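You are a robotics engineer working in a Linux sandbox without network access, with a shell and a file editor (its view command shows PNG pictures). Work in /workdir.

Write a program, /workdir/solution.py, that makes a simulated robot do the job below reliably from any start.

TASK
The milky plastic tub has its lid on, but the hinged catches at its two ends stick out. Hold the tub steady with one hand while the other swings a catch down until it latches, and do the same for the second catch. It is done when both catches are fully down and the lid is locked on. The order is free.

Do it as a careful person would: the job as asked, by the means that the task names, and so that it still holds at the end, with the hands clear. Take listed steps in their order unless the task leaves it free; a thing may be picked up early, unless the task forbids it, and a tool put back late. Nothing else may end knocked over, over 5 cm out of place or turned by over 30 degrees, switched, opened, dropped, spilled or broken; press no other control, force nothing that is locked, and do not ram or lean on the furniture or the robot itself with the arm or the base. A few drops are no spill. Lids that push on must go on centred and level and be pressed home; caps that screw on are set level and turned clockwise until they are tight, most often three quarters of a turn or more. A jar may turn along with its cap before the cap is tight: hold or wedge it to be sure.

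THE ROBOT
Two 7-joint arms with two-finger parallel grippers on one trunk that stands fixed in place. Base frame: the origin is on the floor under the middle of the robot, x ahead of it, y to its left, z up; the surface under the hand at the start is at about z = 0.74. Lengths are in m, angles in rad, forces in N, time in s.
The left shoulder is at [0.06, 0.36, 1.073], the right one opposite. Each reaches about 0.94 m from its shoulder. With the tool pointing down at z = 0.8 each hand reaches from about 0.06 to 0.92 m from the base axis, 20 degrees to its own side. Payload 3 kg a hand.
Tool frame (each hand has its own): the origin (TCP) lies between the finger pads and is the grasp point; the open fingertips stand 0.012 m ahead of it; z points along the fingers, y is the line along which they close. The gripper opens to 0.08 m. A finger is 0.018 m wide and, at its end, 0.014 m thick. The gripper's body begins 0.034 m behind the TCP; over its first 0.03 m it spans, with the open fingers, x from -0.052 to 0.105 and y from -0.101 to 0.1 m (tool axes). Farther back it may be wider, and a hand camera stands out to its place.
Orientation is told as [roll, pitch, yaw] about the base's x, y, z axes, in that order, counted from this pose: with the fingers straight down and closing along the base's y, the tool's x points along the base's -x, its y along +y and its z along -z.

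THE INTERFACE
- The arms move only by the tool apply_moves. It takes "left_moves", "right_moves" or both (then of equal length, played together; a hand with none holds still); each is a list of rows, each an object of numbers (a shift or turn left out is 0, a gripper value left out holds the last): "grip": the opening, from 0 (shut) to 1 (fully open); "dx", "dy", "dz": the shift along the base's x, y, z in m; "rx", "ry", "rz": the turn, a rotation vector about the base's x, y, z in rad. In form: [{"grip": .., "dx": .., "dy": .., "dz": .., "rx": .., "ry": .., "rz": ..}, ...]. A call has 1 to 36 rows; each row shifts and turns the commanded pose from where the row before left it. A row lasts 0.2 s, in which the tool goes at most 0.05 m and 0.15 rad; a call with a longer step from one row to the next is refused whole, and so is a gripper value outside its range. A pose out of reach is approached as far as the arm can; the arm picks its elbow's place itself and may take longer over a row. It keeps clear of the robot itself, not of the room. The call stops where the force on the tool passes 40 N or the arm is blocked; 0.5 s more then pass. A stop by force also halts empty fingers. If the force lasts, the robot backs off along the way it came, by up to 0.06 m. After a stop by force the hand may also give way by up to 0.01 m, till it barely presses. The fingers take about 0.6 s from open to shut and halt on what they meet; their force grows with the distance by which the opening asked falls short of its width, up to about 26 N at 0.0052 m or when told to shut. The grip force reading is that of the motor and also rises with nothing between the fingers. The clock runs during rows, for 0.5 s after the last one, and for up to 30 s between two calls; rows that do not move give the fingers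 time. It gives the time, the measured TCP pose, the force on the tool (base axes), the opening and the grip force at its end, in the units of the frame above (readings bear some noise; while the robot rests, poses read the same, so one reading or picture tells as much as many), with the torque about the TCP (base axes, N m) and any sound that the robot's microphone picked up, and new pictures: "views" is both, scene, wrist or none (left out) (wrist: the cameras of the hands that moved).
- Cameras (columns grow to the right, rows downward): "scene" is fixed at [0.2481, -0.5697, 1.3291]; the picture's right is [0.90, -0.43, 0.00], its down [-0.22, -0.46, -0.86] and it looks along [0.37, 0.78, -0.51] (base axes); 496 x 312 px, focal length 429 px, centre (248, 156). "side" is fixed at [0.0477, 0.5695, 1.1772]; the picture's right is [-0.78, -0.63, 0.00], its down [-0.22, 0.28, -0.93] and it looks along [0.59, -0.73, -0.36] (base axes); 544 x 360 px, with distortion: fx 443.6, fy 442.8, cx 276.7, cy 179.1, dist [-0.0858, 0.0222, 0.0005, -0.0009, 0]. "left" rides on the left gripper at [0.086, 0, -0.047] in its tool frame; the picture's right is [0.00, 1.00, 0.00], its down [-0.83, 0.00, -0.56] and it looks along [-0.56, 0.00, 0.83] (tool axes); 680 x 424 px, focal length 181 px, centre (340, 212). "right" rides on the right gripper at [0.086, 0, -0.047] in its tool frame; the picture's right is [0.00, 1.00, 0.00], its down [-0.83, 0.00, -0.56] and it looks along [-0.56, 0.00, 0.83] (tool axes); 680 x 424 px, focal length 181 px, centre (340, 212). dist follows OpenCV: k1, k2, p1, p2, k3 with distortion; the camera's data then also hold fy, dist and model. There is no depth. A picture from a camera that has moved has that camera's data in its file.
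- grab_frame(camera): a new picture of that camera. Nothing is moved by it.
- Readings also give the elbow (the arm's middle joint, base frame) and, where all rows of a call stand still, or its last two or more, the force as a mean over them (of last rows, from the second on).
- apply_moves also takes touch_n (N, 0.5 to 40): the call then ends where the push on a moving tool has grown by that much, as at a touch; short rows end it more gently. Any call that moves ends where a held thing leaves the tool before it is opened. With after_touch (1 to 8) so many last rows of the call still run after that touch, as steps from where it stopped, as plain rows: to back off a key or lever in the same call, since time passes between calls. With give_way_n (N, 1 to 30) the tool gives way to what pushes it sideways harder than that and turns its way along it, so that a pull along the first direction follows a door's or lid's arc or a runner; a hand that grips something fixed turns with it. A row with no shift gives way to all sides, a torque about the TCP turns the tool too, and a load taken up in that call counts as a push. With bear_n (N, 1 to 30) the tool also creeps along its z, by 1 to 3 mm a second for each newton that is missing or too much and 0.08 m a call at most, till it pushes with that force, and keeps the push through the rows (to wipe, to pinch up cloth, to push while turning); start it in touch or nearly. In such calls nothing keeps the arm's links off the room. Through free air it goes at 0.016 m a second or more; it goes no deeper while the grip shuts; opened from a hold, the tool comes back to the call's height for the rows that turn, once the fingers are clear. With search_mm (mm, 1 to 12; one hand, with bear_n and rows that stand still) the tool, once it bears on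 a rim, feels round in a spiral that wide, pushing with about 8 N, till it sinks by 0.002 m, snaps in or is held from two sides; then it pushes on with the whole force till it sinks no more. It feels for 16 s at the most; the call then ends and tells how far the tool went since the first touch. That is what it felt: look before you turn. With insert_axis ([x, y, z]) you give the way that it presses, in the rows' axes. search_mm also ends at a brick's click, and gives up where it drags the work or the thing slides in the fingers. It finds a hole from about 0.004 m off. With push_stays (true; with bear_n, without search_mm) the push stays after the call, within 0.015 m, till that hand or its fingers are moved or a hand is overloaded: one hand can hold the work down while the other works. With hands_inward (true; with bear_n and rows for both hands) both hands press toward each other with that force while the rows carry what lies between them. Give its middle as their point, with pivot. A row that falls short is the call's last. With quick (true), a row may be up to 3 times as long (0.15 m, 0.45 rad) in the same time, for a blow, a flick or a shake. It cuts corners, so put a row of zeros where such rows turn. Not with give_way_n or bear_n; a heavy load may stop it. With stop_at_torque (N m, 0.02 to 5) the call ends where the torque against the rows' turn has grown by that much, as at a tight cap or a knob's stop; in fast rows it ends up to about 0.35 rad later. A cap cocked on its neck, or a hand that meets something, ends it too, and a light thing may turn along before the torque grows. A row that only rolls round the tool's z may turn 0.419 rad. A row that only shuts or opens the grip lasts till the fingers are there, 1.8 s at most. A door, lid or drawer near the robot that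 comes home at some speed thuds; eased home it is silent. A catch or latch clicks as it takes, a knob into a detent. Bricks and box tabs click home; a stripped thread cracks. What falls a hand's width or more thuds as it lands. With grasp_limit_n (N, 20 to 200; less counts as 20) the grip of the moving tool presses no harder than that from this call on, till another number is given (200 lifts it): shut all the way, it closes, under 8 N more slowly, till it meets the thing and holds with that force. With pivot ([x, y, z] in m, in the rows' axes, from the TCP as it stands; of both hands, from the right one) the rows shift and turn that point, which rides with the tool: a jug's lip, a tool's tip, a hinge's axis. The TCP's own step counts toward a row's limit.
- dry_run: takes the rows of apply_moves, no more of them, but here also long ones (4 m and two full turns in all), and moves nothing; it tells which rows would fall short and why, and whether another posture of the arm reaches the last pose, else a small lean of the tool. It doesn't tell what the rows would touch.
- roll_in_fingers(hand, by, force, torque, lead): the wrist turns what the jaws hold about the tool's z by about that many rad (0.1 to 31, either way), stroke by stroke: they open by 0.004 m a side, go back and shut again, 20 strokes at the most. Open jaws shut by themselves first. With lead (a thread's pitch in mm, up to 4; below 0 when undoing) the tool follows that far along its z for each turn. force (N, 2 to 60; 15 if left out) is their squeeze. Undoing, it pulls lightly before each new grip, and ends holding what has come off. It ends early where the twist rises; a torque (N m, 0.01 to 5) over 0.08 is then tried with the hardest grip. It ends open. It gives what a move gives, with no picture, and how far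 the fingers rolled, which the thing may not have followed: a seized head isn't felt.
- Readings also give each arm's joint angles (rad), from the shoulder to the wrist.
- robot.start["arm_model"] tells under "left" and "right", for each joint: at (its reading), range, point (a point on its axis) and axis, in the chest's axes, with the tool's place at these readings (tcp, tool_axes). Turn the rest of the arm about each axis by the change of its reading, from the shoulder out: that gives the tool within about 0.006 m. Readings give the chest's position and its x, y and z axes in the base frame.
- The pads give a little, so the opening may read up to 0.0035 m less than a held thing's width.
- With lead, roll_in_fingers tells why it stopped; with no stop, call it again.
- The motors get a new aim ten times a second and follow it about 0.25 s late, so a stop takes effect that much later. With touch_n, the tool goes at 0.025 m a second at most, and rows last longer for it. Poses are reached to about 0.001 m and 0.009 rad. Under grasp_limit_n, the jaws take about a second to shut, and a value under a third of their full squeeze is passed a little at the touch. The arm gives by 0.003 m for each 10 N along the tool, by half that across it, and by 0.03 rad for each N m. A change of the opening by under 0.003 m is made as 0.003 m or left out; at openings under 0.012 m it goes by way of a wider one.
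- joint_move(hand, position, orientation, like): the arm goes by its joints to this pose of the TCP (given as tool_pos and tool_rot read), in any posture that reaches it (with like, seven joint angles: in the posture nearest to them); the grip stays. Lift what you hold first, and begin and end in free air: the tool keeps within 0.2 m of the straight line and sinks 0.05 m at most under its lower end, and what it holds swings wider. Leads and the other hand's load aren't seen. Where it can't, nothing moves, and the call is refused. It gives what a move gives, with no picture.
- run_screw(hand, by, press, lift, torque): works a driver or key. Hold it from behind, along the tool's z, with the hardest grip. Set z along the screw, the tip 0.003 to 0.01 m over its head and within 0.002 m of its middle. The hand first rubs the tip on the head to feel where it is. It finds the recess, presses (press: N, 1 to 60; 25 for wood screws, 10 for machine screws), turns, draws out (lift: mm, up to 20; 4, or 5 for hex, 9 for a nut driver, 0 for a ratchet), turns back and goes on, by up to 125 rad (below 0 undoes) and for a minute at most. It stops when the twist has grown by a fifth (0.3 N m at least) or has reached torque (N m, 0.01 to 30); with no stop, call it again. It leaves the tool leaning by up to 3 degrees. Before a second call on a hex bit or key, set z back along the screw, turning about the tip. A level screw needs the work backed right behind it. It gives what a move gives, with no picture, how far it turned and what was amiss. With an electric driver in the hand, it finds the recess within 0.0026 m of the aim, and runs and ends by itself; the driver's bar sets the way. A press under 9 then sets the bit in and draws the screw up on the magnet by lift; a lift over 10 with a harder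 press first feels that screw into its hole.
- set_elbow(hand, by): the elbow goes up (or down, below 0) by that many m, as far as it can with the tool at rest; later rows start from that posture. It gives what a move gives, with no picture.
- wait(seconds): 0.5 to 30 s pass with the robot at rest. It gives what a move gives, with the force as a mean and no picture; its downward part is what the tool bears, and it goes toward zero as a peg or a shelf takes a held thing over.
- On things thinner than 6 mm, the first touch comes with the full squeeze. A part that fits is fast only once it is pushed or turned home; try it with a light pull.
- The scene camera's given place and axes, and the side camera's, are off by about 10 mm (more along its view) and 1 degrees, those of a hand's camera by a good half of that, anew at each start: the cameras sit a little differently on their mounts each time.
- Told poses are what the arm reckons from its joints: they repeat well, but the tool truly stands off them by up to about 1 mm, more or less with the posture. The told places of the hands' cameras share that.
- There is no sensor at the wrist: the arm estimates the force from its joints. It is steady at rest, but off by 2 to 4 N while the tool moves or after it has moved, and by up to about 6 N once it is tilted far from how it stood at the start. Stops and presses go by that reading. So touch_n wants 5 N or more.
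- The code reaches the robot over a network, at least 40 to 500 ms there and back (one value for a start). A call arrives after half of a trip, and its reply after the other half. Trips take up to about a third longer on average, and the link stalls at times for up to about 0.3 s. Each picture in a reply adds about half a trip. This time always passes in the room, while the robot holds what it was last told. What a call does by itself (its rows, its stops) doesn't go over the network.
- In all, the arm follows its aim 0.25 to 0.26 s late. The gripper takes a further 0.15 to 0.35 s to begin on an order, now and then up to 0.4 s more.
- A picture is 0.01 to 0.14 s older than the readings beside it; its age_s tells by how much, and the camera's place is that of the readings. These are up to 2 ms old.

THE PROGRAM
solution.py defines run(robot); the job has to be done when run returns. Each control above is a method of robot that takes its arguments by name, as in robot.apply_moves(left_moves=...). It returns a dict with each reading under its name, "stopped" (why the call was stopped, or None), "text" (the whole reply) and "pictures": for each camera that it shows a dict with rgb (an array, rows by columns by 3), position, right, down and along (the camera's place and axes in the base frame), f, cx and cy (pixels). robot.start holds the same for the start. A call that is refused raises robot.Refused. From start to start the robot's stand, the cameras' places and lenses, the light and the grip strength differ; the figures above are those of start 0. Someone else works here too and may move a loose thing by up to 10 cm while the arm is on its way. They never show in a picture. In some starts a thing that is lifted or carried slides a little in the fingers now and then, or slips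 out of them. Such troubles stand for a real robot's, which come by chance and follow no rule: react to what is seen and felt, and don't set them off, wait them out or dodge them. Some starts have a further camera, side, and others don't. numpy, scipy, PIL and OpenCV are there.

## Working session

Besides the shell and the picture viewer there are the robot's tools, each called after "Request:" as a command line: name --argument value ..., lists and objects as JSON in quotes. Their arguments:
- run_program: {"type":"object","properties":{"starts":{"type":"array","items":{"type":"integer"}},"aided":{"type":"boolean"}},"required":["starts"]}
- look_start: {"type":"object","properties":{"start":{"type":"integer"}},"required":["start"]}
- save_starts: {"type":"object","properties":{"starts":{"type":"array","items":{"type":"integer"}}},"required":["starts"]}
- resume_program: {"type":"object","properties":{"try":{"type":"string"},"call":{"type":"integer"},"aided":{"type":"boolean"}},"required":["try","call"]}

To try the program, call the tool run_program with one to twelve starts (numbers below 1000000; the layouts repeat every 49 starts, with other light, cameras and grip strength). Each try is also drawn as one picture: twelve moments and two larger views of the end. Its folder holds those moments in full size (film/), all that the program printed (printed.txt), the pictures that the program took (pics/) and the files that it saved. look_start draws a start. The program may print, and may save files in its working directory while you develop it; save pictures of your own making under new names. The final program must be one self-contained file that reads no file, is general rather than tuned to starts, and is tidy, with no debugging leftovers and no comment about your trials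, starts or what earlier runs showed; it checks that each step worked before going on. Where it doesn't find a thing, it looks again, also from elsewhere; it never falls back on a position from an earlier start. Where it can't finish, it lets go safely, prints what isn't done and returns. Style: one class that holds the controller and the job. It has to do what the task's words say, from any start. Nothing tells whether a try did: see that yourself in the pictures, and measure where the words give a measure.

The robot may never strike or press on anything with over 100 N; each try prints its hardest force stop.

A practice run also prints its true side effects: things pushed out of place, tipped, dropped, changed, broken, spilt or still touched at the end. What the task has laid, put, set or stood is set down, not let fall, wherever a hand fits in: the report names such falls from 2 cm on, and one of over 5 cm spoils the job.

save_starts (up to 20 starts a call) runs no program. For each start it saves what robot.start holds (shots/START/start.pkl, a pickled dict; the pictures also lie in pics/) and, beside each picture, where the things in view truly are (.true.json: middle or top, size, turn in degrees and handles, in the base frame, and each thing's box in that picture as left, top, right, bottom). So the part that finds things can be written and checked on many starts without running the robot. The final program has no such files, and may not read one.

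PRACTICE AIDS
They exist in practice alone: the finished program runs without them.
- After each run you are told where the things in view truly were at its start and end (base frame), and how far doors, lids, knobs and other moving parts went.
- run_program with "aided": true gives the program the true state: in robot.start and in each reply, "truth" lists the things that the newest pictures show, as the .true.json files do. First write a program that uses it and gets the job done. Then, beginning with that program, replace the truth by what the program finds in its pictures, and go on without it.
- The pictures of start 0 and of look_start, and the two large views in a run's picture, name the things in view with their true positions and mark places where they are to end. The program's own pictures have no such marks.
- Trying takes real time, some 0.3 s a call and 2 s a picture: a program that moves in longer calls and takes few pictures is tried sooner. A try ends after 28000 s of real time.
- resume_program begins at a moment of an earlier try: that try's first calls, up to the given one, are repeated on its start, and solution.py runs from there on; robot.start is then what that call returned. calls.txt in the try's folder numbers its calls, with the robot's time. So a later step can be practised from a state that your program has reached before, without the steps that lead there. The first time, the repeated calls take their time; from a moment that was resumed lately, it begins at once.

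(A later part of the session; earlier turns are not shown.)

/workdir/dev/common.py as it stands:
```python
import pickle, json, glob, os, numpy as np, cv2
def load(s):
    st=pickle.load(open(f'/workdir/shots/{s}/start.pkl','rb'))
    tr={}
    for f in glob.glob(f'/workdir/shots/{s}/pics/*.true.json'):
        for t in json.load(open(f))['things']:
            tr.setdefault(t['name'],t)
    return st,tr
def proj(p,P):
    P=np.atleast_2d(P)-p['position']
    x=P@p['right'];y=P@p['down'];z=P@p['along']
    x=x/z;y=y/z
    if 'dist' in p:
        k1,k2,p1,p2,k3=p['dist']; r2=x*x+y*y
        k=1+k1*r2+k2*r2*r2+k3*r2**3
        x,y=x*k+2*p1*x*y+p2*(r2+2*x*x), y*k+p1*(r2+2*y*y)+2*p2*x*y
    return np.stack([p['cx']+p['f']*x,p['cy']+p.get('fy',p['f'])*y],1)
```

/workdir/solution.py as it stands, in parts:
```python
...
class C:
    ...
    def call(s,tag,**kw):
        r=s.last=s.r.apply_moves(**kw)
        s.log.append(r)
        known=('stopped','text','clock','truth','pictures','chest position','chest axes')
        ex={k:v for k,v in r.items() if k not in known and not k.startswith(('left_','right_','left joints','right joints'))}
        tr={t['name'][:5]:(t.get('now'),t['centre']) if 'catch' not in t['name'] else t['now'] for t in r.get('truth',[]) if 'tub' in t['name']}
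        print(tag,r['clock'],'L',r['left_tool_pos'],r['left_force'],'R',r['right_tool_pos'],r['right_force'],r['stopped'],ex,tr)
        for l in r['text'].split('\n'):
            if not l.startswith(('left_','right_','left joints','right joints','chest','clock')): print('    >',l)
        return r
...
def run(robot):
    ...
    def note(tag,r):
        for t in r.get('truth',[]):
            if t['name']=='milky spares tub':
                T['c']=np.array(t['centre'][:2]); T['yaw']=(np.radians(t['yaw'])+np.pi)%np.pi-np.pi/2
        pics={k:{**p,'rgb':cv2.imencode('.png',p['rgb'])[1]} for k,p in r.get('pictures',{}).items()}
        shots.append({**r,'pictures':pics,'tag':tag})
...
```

Request:
run_program --starts '[1,2,3]' --aided true

```text
start 1: the program ran to its end; ended at 50 s after 29 calls; force stops 0; side effects: none; picture: runs/005_start1/film.png
truly, at the start (base frame, m): milky spares tub middle [0.48, -0.05, 0.755], turned -90.0 degrees; right catch of the spares tub middle [0.479, -0.121, 0.775], turned to 90.0 degrees (shut 0.0, open 90.0); left catch of the spares tub middle [0.479, 0.021, 0.775], turned to 90.0 degrees (shut 0.0, open 90.0); plain wheel middle [0.565, -0.269, 0.748], turned -42.0 degrees; wheel on axle middle [0.558, -0.24, 0.749], turned -115.0 degrees; locomotive body shell middle [0.561, -0.39, 0.761], turned -89.0 degrees; insulated wheel middle [0.556, -0.283, 0.746], turned -38.0 degrees; wheelset middle [0.536, -0.237, 0.752], turned -71.0 degrees; plain wheel middle [0.561, -0.269, 0.746], turned -90.0 degrees; insulated wheel middle [0.545, -0.265, 0.746], turned -80.0 degrees; geared axle middle [0.584, -0.256, 0.748], turned -5.0 degrees; insulated wheel middle [0.567, -0.256, 0.746], turned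 -31.0 degrees; plain wheel middle [0.584, -0.279, 0.746], turned -70.0 degrees; insulated wheel middle [0.531, -0.257, 0.746], turned -75.0 degrees; insulated wheel middle [0.549, -0.251, 0.746], turned -65.0 degrees; locomotive floor plate middle [0.514, -0.37, 0.75], turned -88.0 degrees
truly, at the end (base frame, m): milky spares tub middle [0.48, -0.05, 0.755], turned -90.0 degrees; right catch of the spares tub middle [0.48, -0.116, 0.763], turned to -0.0 degrees (shut 0.0, open 90.0); left catch of the spares tub middle [0.48, 0.016, 0.763], turned to -0.0 degrees (shut 0.0, open 90.0); spares tub lid middle [0.48, -0.05, 0.771], turned -90.0 degrees; brass cover plate middle [0.565, 0.05, 0.742], turned -90.0 degrees; motor lead middle [0.472, -0.215, 0.745]; motor lead middle [0.459, -0.239, 0.762]; motor lead middle [0.428, -0.23, 0.756]; motor lead middle [0.436, -0.227, 0.749]; wheelset middle [0.536, -0.237, 0.752], turned -71.0 degrees; open-frame motor middle [0.443, -0.252, 0.755], turned -109.0 degrees; coupler middle [0.481, -0.258, 0.746], turned -43.0 degrees; wheel on axle middle [0.558, -0.24, 0.749], turned -115.0 degrees; motor worm middle [0.442, -0.27, 0.755], turned to 0.0 degrees (shut 0.0, open 360.0); pinion shaft middle [0.57, -0.237, 0.748], turned -89.0 degrees; insulated wheel middle [0.531, -0.257, 0.746], turned -75.0 degrees
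truly, parts that move: right catch of the spares tub turns from 0 (shut) to 90 (open) degrees: 90 at the start, -0 to 90 on the way, -0 at the end; left catch of the spares tub turns from 0 (shut) to 90 (open) degrees: 90 at the start, -0 to 90 on the way, -0 at the end; motor worm turns from 0 (shut) to 360 (open) degrees: 0 at the start, 0 to 0 on the way, 0 at the end; bench scale tare button slides from 0 (shut) to 2 (open) mm: -0 at the start, -0 to -0 on the way, -0 at the end; tool drawer slides from 0 (shut) to 320 (open) mm: 85 at the start, 85 to 85 on the way, 85 at the end
0.05, 0.755]), 'right': -0.0, 'left ': 90.0, 'spare': (None, [0.48, -0.05, 0.771])}
go 32.4 L [0.4795, 0.0399, 0.8505] [0.4, 1.2, -1.1] R [0.4796, -0.0797, 0.7887] [0.9, 1.4, -1.0] None {} {'milky': (None, [0.48, -0.05, 0.755]), 'right': -0.0, 'left ': 90.0, 'spare': (None, [0.48, -0.05, 0.771])}
bear 34.6 L [0.4792, 0.0399, 0.8507] [1.4, 0.8, -0.6] R [0.4799, -0.0794, 0.7836] [-3.7, -2.6, 15.3] None {} {'milky': (None, [0.48, -0.05, 0.755]), 'right': -0.0, 'left ': 90.0, 'spare': (None, [0.48, -0.05, 0.771])}
held 35.7 L [0.4798, 0.0351, 0.8401] [1.1, 1.5, 0.2] R [0.4799, -0.0794, 0.7836] [-3.7, -2.0, 15.5] None {} {'milky': (None, [0.48, -0.05, 0.755]), 'right': -0.0, 'left ': 90.0, 'spare': (None, [0.48, -0.05, 0.771])}
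go 37.3 L [0.4802, 0.034, 0.7957] [0.5, 0.5, -0.7] R [0.48, -0.0794, 0.7836] [-3.6, -2.5, 15.1] None {} {'milky': (None, [0.48, -0.05, 0.755]), 'right': -0.0, 'left ': 90.0, 'spare': (None, [0.48, -0.05, 0.771])}
swing 40.4 L [0.4807, 0.0277, 0.7714] [0.0, 7.1, -0.4] R [0.48, -0.0794, 0.7836] [-3.4, -2.4, 15.0] None {'heard': 'click'} {'milky': (None, [0.48, -0.05, 0.755]), 'right': -0.0, 'left ': -0.0, 'spare': (None, [0.48, -0.05, 0.771])}
    > heard: click
go 41.3 L [0.4791, 0.0381, 0.7741] [-0.5, -0.3, 0.3] R [0.48, -0.0794, 0.7836] [-3.3, -2.0, 14.9] None {} {'milky': (None, [0.48, -0.05, 0.755]), 'right': -0.0, 'left ': -0.0, 'spare': (None, [0.48, -0.05, 0.771])}
after 42.7 L [0.4796, 0.0359, 0.8396] [-0.5, -0.7, -0.5] R [0.48, -0.0794, 0.7836] [-3.5, -2.6, 15.9] None {} {'milky': (None, [0.48, -0.05, 0.755]), 'right': -0.0, 'left ': -0.0, 'spare': (None, [0.48, -0.05, 0.771])}
go 44.1 L [0.4801, 0.0358, 0.8393] [0.3, 1.2, 0.2] R [0.4793, -0.0804, 0.8336] [1.6, 1.0, -2.0] None {} {'milky': (None, [0.48, -0.05, 0.755]), 'right': -0.0, 'left ': -0.0, 'spare': (None, [0.48, -0.05, 0.771])}
over_left 45.7 L [0.4796, -0.065, 0.8599] [0.0, 2.0, -1.2] R [0.4803, -0.1802, 0.8997] [0.8, 1.0, -2.1] None {} {'milky': (None, [0.48, -0.05, 0.755]), 'right': -0.0, 'left ': -0.0, 'spare': (None, [0.48, -0.05, 0.771])}
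over_right 47.8 L [0.4808, 0.0805, 0.9002] [1.2, 0.6, -1.0] R [0.4798, -0.0346, 0.8601] [0.3, 1.1, -1.4] None {} {'milky': (None, [0.48, -0.05, 0.755]), 'right': -0.0, 'left ': -0.0, 'spare': (None, [0.48, -0.05, 0.771])}
B 49.4 L [0.48, 0.0098, 0.9308] [-1.0, 2.5, -1.2] R [0.4794, -0.1102, 0.9304] [0.9, 1.8, -1.9] None {} {'milky': (None, [0.48, -0.05, 0.755]), 'right': -0.0, 'left ': -0.0, 'spare': (None, [0.48, -0.05, 0.771])}

start 2: the program ran to its end; ended at 59 s after 29 calls; force stops 0; side effects: none; picture: runs/005_start2/film.png
truly, at the start (base frame, m): milky spares tub middle [0.58, 0.05, 0.755], turned -90.0 degrees; right catch of the spares tub middle [0.579, -0.021, 0.775], turned to 90.0 degrees (shut 0.0, open 90.0); left catch of the spares tub middle [0.579, 0.121, 0.775], turned to 90.0 degrees (shut 0.0, open 90.0); locomotive body shell middle [0.661, -0.29, 0.761], turned -89.0 degrees; locomotive floor plate middle [0.614, -0.27, 0.75], turned -88.0 degrees; bogie side frame middle [0.59, -0.283, 0.747], turned -97.0 degrees; grey work pad top [0.598, -0.263, 0.744], turned -90.0 degrees; bogie side frame middle [0.564, -0.288, 0.747], turned -77.0 degrees; centre bogie frame middle [0.583, -0.339, 0.749], turned -98.0 degrees; bogie side frame middle [0.546, -0.281, 0.747], turned -68.0 degrees; bogie side frame middle [0.564, -0.216, 0.747], turned -91.0 degrees; insulated wheel middle [0.656, -0.183, 0.746], turned -38.0 degrees; short bolster arm middle [0.559, -0.335, 0.746], turned -90.0 degrees; bogie side frame middle [0.545, -0.213, 0.747], turned 87.0 degrees; bolster swivel middle [0.554, -0.347, 0.749], turned to 0.0 degrees (shut -25.0, open 25.0); plain wheel middle [0.665, -0.169, 0.748], turned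 -42.0 degrees
truly, at the end (base frame, m): milky spares tub middle [0.581, 0.05, 0.755], turned -90.0 degrees; right catch of the spares tub middle [0.58, -0.016, 0.763], turned to -0.0 degrees (shut 0.0, open 90.0); left catch of the spares tub middle [0.581, 0.117, 0.763], turned to -0.0 degrees (shut 0.0, open 90.0); spares tub lid middle [0.581, 0.05, 0.771], turned -90.0 degrees; brass cover plate middle [0.665, 0.15, 0.742], turned -90.0 degrees; motor lead middle [0.572, -0.116, 0.745]; motor lead middle [0.559, -0.139, 0.762]; motor lead middle [0.528, -0.131, 0.756]; motor lead middle [0.536, -0.127, 0.749]; wheelset middle [0.636, -0.137, 0.752], turned -71.0 degrees; open-frame motor middle [0.543, -0.152, 0.755], turned -109.0 degrees; coupler middle [0.581, -0.159, 0.746], turned -43.0 degrees; wheel on axle middle [0.658, -0.141, 0.749], turned -115.0 degrees; pinion shaft middle [0.67, -0.138, 0.748], turned -89.0 degrees; motor worm middle [0.542, -0.17, 0.755], turned to 0.0 degrees (shut 0.0, open 360.0); insulated wheel middle [0.631, -0.157, 0.746], turned -75.0 degrees
truly, parts that move: right catch of the spares tub turns from 0 (shut) to 90 (open) degrees: 90 at the start, -0 to 90 on the way, -0 at the end; left catch of the spares tub turns from 0 (shut) to 90 (open) degrees: 90 at the start, -0 to 90 on the way, -0 at the end; bolster swivel turns from -25 (shut) to 25 (open) degrees: 0 at the start, 0 to 0 on the way, 0 at the end; motor worm turns from 0 (shut) to 360 (open) degrees: 0 at the start, 0 to 0 on the way, 0 at the end; bench scale tare button slides from 0 (shut) to 2 (open) mm: -0 at the start, -0 to -0 on the way, -0 at the end; tool drawer slides from 0 (shut) to 320 (open) mm: 85 at the start, 85 to 85 on the way,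 85 at the end
one, [0.58, 0.05, 0.755]), 'right': -0.0, 'left ': 90.0, 'spare': (None, [0.58, 0.05, 0.771])}
go 38.1 L [0.5803, 0.1402, 0.8497] [2.5, 0.9, 0.6] R [0.5801, 0.0199, 0.7888] [0.1, 0.0, 2.3] None {} {'milky': (None, [0.58, 0.05, 0.755]), 'right': -0.0, 'left ': 90.0, 'spare': (None, [0.58, 0.05, 0.771])}
bear 40.6 L [0.5801, 0.1402, 0.8499] [2.6, 0.9, 0.7] R [0.5805, 0.0201, 0.7832] [-3.4, -3.6, 14.7] None {} {'milky': (None, [0.581, 0.05, 0.755]), 'right': -0.0, 'left ': 90.0, 'spare': (None, [0.581, 0.05, 0.771])}
held 42.2 L [0.5807, 0.1345, 0.84] [1.7, 0.9, 0.1] R [0.5807, 0.0203, 0.7832] [-2.9, -2.9, 14.3] None {} {'milky': (None, [0.581, 0.05, 0.755]), 'right': -0.0, 'left ': 90.0, 'spare': (None, [0.581, 0.05, 0.771])}
go 44.1 L [0.5814, 0.1345, 0.796] [0.2, -0.4, 2.2] R [0.5807, 0.0203, 0.7832] [-3.0, -3.0, 14.7] None {} {'milky': (None, [0.581, 0.05, 0.755]), 'right': -0.0, 'left ': 90.0, 'spare': (None, [0.581, 0.05, 0.771])}
swing 47.3 L [0.5812, 0.128, 0.772] [1.9, 4.2, 1.7] R [0.5807, 0.0203, 0.7832] [-2.9, -3.3, 14.6] None {'heard': 'click'} {'milky': (None, [0.581, 0.05, 0.755]), 'right': -0.0, 'left ': -0.0, 'spare': (None, [0.581, 0.05, 0.771])}
    > heard: click
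go 48.5 L [0.5811, 0.1387, 0.774] [1.3, -0.7, 1.5] R [0.5808, 0.0203, 0.7832] [-2.5, -3.1, 14.3] None {} {'milky': (None, [0.581, 0.05, 0.755]), 'right': -0.0, 'left ': -0.0, 'spare': (None, [0.581, 0.05, 0.771])}
after 50.1 L [0.5806, 0.1349, 0.8403] [-0.1, -1.7, -1.0] R [0.5808, 0.0203, 0.7832] [-2.8, -3.2, 14.8] None {} {'milky': (None, [0.581, 0.05, 0.755]), 'right': -0.0, 'left ': -0.0, 'spare': (None, [0.581, 0.05, 0.771])}
go 51.8 L [0.5809, 0.1349, 0.8399] [0.0, -1.6, -0.5] R [0.5798, 0.0198, 0.834] [-0.2, -0.2, -1.5] None {} {'milky': (None, [0.581, 0.05, 0.755]), 'right': -0.0, 'left ': -0.0, 'spare': (None, [0.581, 0.05, 0.771])}
over_left 53.7 L [0.5813, 0.0349, 0.8599] [0.9, 0.9, 2.1] R [0.5807, -0.0806, 0.8996] [1.4, 0.4, 0.4] None {} {'milky': (None, [0.581, 0.05, 0.755]), 'right': -0.0, 'left ': -0.0, 'spare': (None, [0.581, 0.05, 0.771])}
over_right 56.2 L [0.5805, 0.1804, 0.9001] [-0.7, -2.1, 0.7] R [0.5808, 0.0657, 0.8603] [-0.2, -0.4, 0.7] None {} {'milky': (None, [0.581, 0.05, 0.755]), 'right': -0.0, 'left ': -0.0, 'spare': (None, [0.581, 0.05, 0.771])}
B 58.4 L [0.5807, 0.1099, 0.9297] [0.5, 1.1, 0.2] R [0.5808, -0.0096, 0.9297] [0.9, 0.8, 1.1] None {} {'milky': (None, [0.581, 0.05, 0.755]), 'right': -0.0, 'left ': -0.0, 'spare': (None, [0.581, 0.05, 0.771])}

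start 3: the program ran to its end; ended at 55 s after 29 calls; force stops 0; side effects: none; picture: runs/005_start3/film.png
truly, at the start (base frame, m): milky spares tub middle [0.53, -0.05, 0.755], turned -90.0 degrees; right catch of the spares tub middle [0.529, -0.121, 0.775], turned to 90.0 degrees (shut 0.0, open 90.0); left catch of the spares tub middle [0.529, 0.021, 0.775], turned to 90.0 degrees (shut 0.0, open 90.0); motor lead middle [0.478, -0.23, 0.756]; open-frame motor middle [0.493, -0.252, 0.755], turned -109.0 degrees; open-frame motor middle [0.442, -0.248, 0.755], turned -89.0 degrees; motor worm middle [0.438, -0.269, 0.755], turned to -0.0 degrees (shut 0.0, open 360.0); motor lead middle [0.486, -0.227, 0.749]; pantograph shoe middle [0.441, -0.295, 0.749], slid to -0.0 (shut 0.0, open 0.021); lower pantograph arm middle [0.452, -0.294, 0.747], turned to -0.0 degrees (shut -3.0, open 50.0); upper pantograph arm middle [0.431, -0.297, 0.748], turned to -0.0 degrees (shut -3.0, open 100.0); coupler middle [0.521, -0.268, 0.746], turned -48.0 degrees; dull pantograph middle [0.441, -0.295, 0.745], turned -82.0 degrees; coupler middle [0.531, -0.258, 0.746], turned -43.0 degrees; motor lead middle [0.522, -0.215, 0.745]; bogie side frame middle [0.495, -0.313, 0.747], turned 87.0 degrees
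truly, at the end (base frame, m): milky spares tub middle [0.531, -0.05, 0.755], turned -90.0 degrees; right catch of the spares tub middle [0.531, -0.117, 0.763], turned to -0.0 degrees (shut 0.0, open 90.0); left catch of the spares tub middle [0.531, 0.016, 0.763], turned to -0.0 degrees (shut 0.0, open 90.0); spares tub lid middle [0.531, -0.05, 0.771], turned -90.0 degrees; spare coupler middle [0.552, -0.034, 0.744], turned 65.0 degrees; brass cover plate middle [0.615, 0.05, 0.742], turned -90.0 degrees; motor lead middle [0.522, -0.215, 0.745]; motor lead middle [0.509, -0.239, 0.762]; motor lead middle [0.478, -0.23, 0.756]; motor lead middle [0.486, -0.227, 0.749]; wheelset middle [0.586, -0.237, 0.752], turned -71.0 degrees; open-frame motor middle [0.493, -0.252, 0.755], turned -109.0 degrees; coupler middle [0.531, -0.258, 0.746], turned -43.0 degrees; wheel on axle middle [0.608, -0.24, 0.749], turned -115.0 degrees; pinion shaft middle [0.62, -0.237, 0.748], turned -89.0 degrees; insulated wheel middle [0.581, -0.257, 0.746], turned -75.0 degrees
truly, parts that move: right catch of the spares tub turns from 0 (shut) to 90 (open) degrees: 90 at the start, -0 to 90 on the way, -0 at the end; left catch of the spares tub turns from 0 (shut) to 90 (open) degrees: 90 at the start, -0 to 90 on the way, -0 at the end; motor worm turns from 0 (shut) to 360 (open) degrees: -0 at the start, -0 to -0 on the way, 0 at the end; pantograph shoe slides from 0 (shut) to 21 (open) mm: -0 at the start, -0 to -0 on the way, -0 at the end; lower pantograph arm turns from -3 (shut) to 50 (open) degrees: -0 at the start, -0 to -0 on the way, -0 at the end; upper pantograph arm turns from -3 (shut) to 100 (open) degrees: -0 at the start, -0 to -0 on the way, -0 at the end; bench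 scale tare button slides from 0 (shut) to 2 (open) mm: -0 at the start, -0 to -0 on the way, -0 at the end; tool drawer slides from 0 (shut) to 320 (open) mm: 85 at the start, 85 to 85 on the way, 85 at the end
': (None, [0.531, -0.051, 0.771])}
go 35.8 L [0.5305, 0.0394, 0.8506] [-0.1, 0.3, -0.5] R [0.5314, -0.0811, 0.789] [-0.5, -0.9, -0.6] None {} {'milky': (None, [0.531, -0.051, 0.755]), 'right': -0.0, 'left ': 90.0, 'spare': (None, [0.531, -0.051, 0.771])}
bear 38.1 L [0.5302, 0.0394, 0.8508] [0.0, 0.4, -0.8] R [0.5315, -0.0808, 0.7835] [-5.8, -5.2, 15.5] None {} {'milky': (None, [0.531, -0.051, 0.755]), 'right': -0.0, 'left ': 90.0, 'spare': (None, [0.531, -0.051, 0.771])}
held 39.5 L [0.5312, 0.034, 0.8391] [-0.1, -0.6, 1.0] R [0.5316, -0.0808, 0.7835] [-5.4, -4.6, 15.3] None {} {'milky': (None, [0.531, -0.05, 0.755]), 'right': -0.0, 'left ': 90.0, 'spare': (None, [0.531, -0.05, 0.771])}
go 41.3 L [0.5316, 0.0343, 0.7963] [0.3, -0.9, 0.2] R [0.5316, -0.0807, 0.7835] [-5.7, -4.6, 16.3] None {} {'milky': (None, [0.532, -0.05, 0.755]), 'right': -0.0, 'left ': 90.0, 'spare': (None, [0.532, -0.05, 0.771])}
swing 44.4 L [0.5307, 0.0265, 0.7719] [-0.2, 1.9, 0.3] R [0.5317, -0.0807, 0.7835] [-5.3, -5.0, 15.3] None {'heard': 'click'} {'milky': (None, [0.532, -0.05, 0.755]), 'right': -0.0, 'left ': -0.0, 'spare': (None, [0.532, -0.05, 0.771])}
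    > heard: click
go 45.5 L [0.5313, 0.0397, 0.7741] [-0.3, -1.5, -0.1] R [0.5317, -0.0807, 0.7835] [-5.3, -5.0, 15.4] None {} {'milky': (None, [0.532, -0.05, 0.755]), 'right': -0.0, 'left ': -0.0, 'spare': (None, [0.532, -0.05, 0.771])}
after 47.0 L [0.5309, 0.0347, 0.8395] [0.2, -1.4, -0.9] R [0.5317, -0.0807, 0.7835] [-5.1, -4.6, 15.4] None {} {'milky': (None, [0.532, -0.05, 0.755]), 'right': -0.0, 'left ': -0.0, 'spare': (None, [0.532, -0.05, 0.771])}
go 48.6 L [0.5313, 0.0348, 0.8391] [-0.4, -0.7, -0.8] R [0.5311, -0.0804, 0.8333] [-0.7, -1.4, -1.8] None {} {'milky': (None, [0.531, -0.05, 0.755]), 'right': -0.0, 'left ': -0.0, 'spare': (None, [0.531, -0.05, 0.771])}
over_left 50.3 L [0.5318, -0.0647, 0.8601] [0.0, -0.2, 0.2] R [0.5327, -0.1799, 0.9004] [-1.1, 0.0, -0.7] None {} {'milky': (None, [0.531, -0.05, 0.755]), 'right': -0.0, 'left ': -0.0, 'spare': (None, [0.531, -0.05, 0.771])}
over_right 52.8 L [0.5318, 0.0798, 0.9007] [1.0, -0.3, -0.1] R [0.5306, -0.0349, 0.8599] [-0.6, -0.8, -0.4] None {} {'milky': (None, [0.531, -0.05, 0.755]), 'right': -0.0, 'left ': -0.0, 'spare': (None, [0.531, -0.05, 0.771])}
B 54.7 L [0.5303, 0.01, 0.9295] [-0.9, 0.5, 0.3] R [0.5311, -0.1103, 0.9301] [-0.1, -0.2, -1.7] None {} {'milky': (None, [0.531, -0.05, 0.755]), 'right': -0.0, 'left ': -0.0, 'spare': (None, [0.531, -0.05, 0.771])}
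```

```bash
cd /workdir; cat >> dev/common.py <<'E'
def shots(run):
    S=pickle.load(open(f'/workdir/runs/{run}/shots.pkl','rb'))
    for s in S:
        for p in s['pictures'].values(): p['rgb']=cv2.imdecode(p['rgb'],1)
    return S
def sheet(ims,nc,out):
    ims=list(ims)
    while len(ims)%nc: ims.append(ims[0]*0)
    cv2.imwrite(out,np.vstack([np.hstack(ims[i:i+nc]) for i in range(0,len(ims),nc)]))
def label(im,t):
    im=np.ascontiguousarray(im); cv2.putText(im,t,(3,14),0,0.45,(0,0,0),3); cv2.putText(im,t,(3,14),0,0.45,(0,255,255),1); return im
E
python3 -c "
import sys; sys.path.insert(0,'dev')
from common import *
S=shots('005_start2'); ims=[]
for i,s in enumerate(S):
    for h in ('left','right'):
        if h in s['pictures']: ims.append(label(s['pictures'][h]['rgb'][40:360,190:490,::-1],f\"{i} {s['tag']} {h}\"))
sheet(ims[:30],6,'v/g.png')
"
```

```text
(no output)
```

View /workdir/v/g.png

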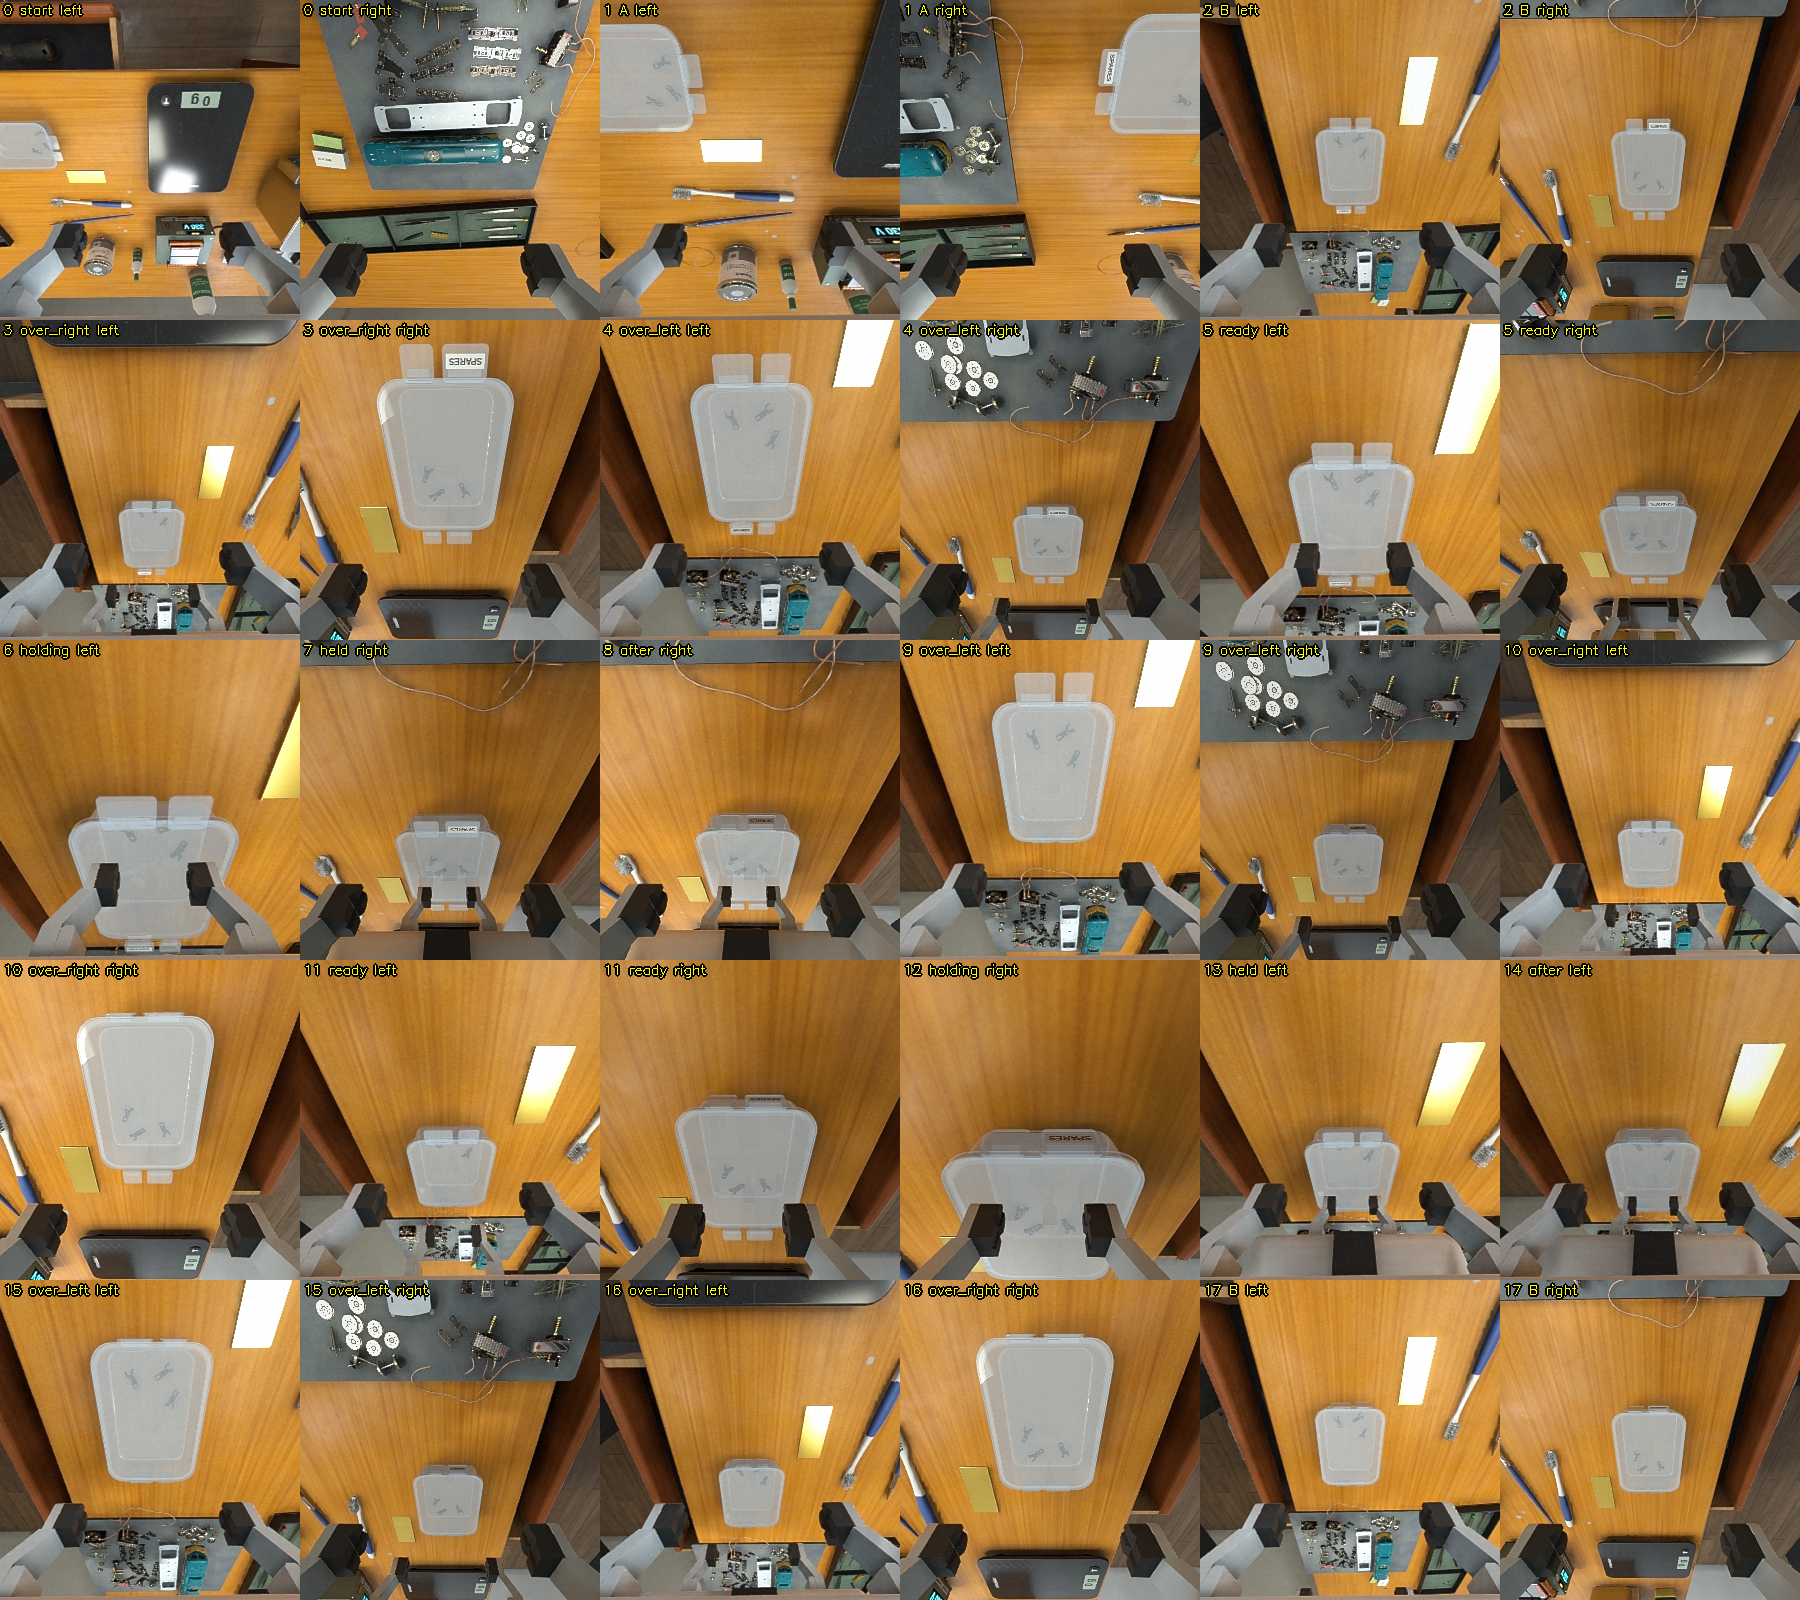

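```bash
cd /workdir; python3 - <<'E'
s=open('solution.py').read()
s=s.replace("        print(tag,r['clock']","        if tag=='swing': print(r.get('heard'),r['stopped'],r['left_force'],r['right_force'])\n        if 0: print(tag,r['clock']").replace("print('    >',l)","pass")
s=s.replace("T['c']=np.array(t['centre'][:2]);","(print('MOVED',tag,t['centre'],t['yaw']) if 'c' in T and np.linalg.norm(T['c']-t['centre'][:2])>0.003 else 0); T['c']=np.array(t['centre'][:2]);")
open('solution.py','w').write(s)
E
cp solution.py dev/gather.py
```

```text
(no output)
```

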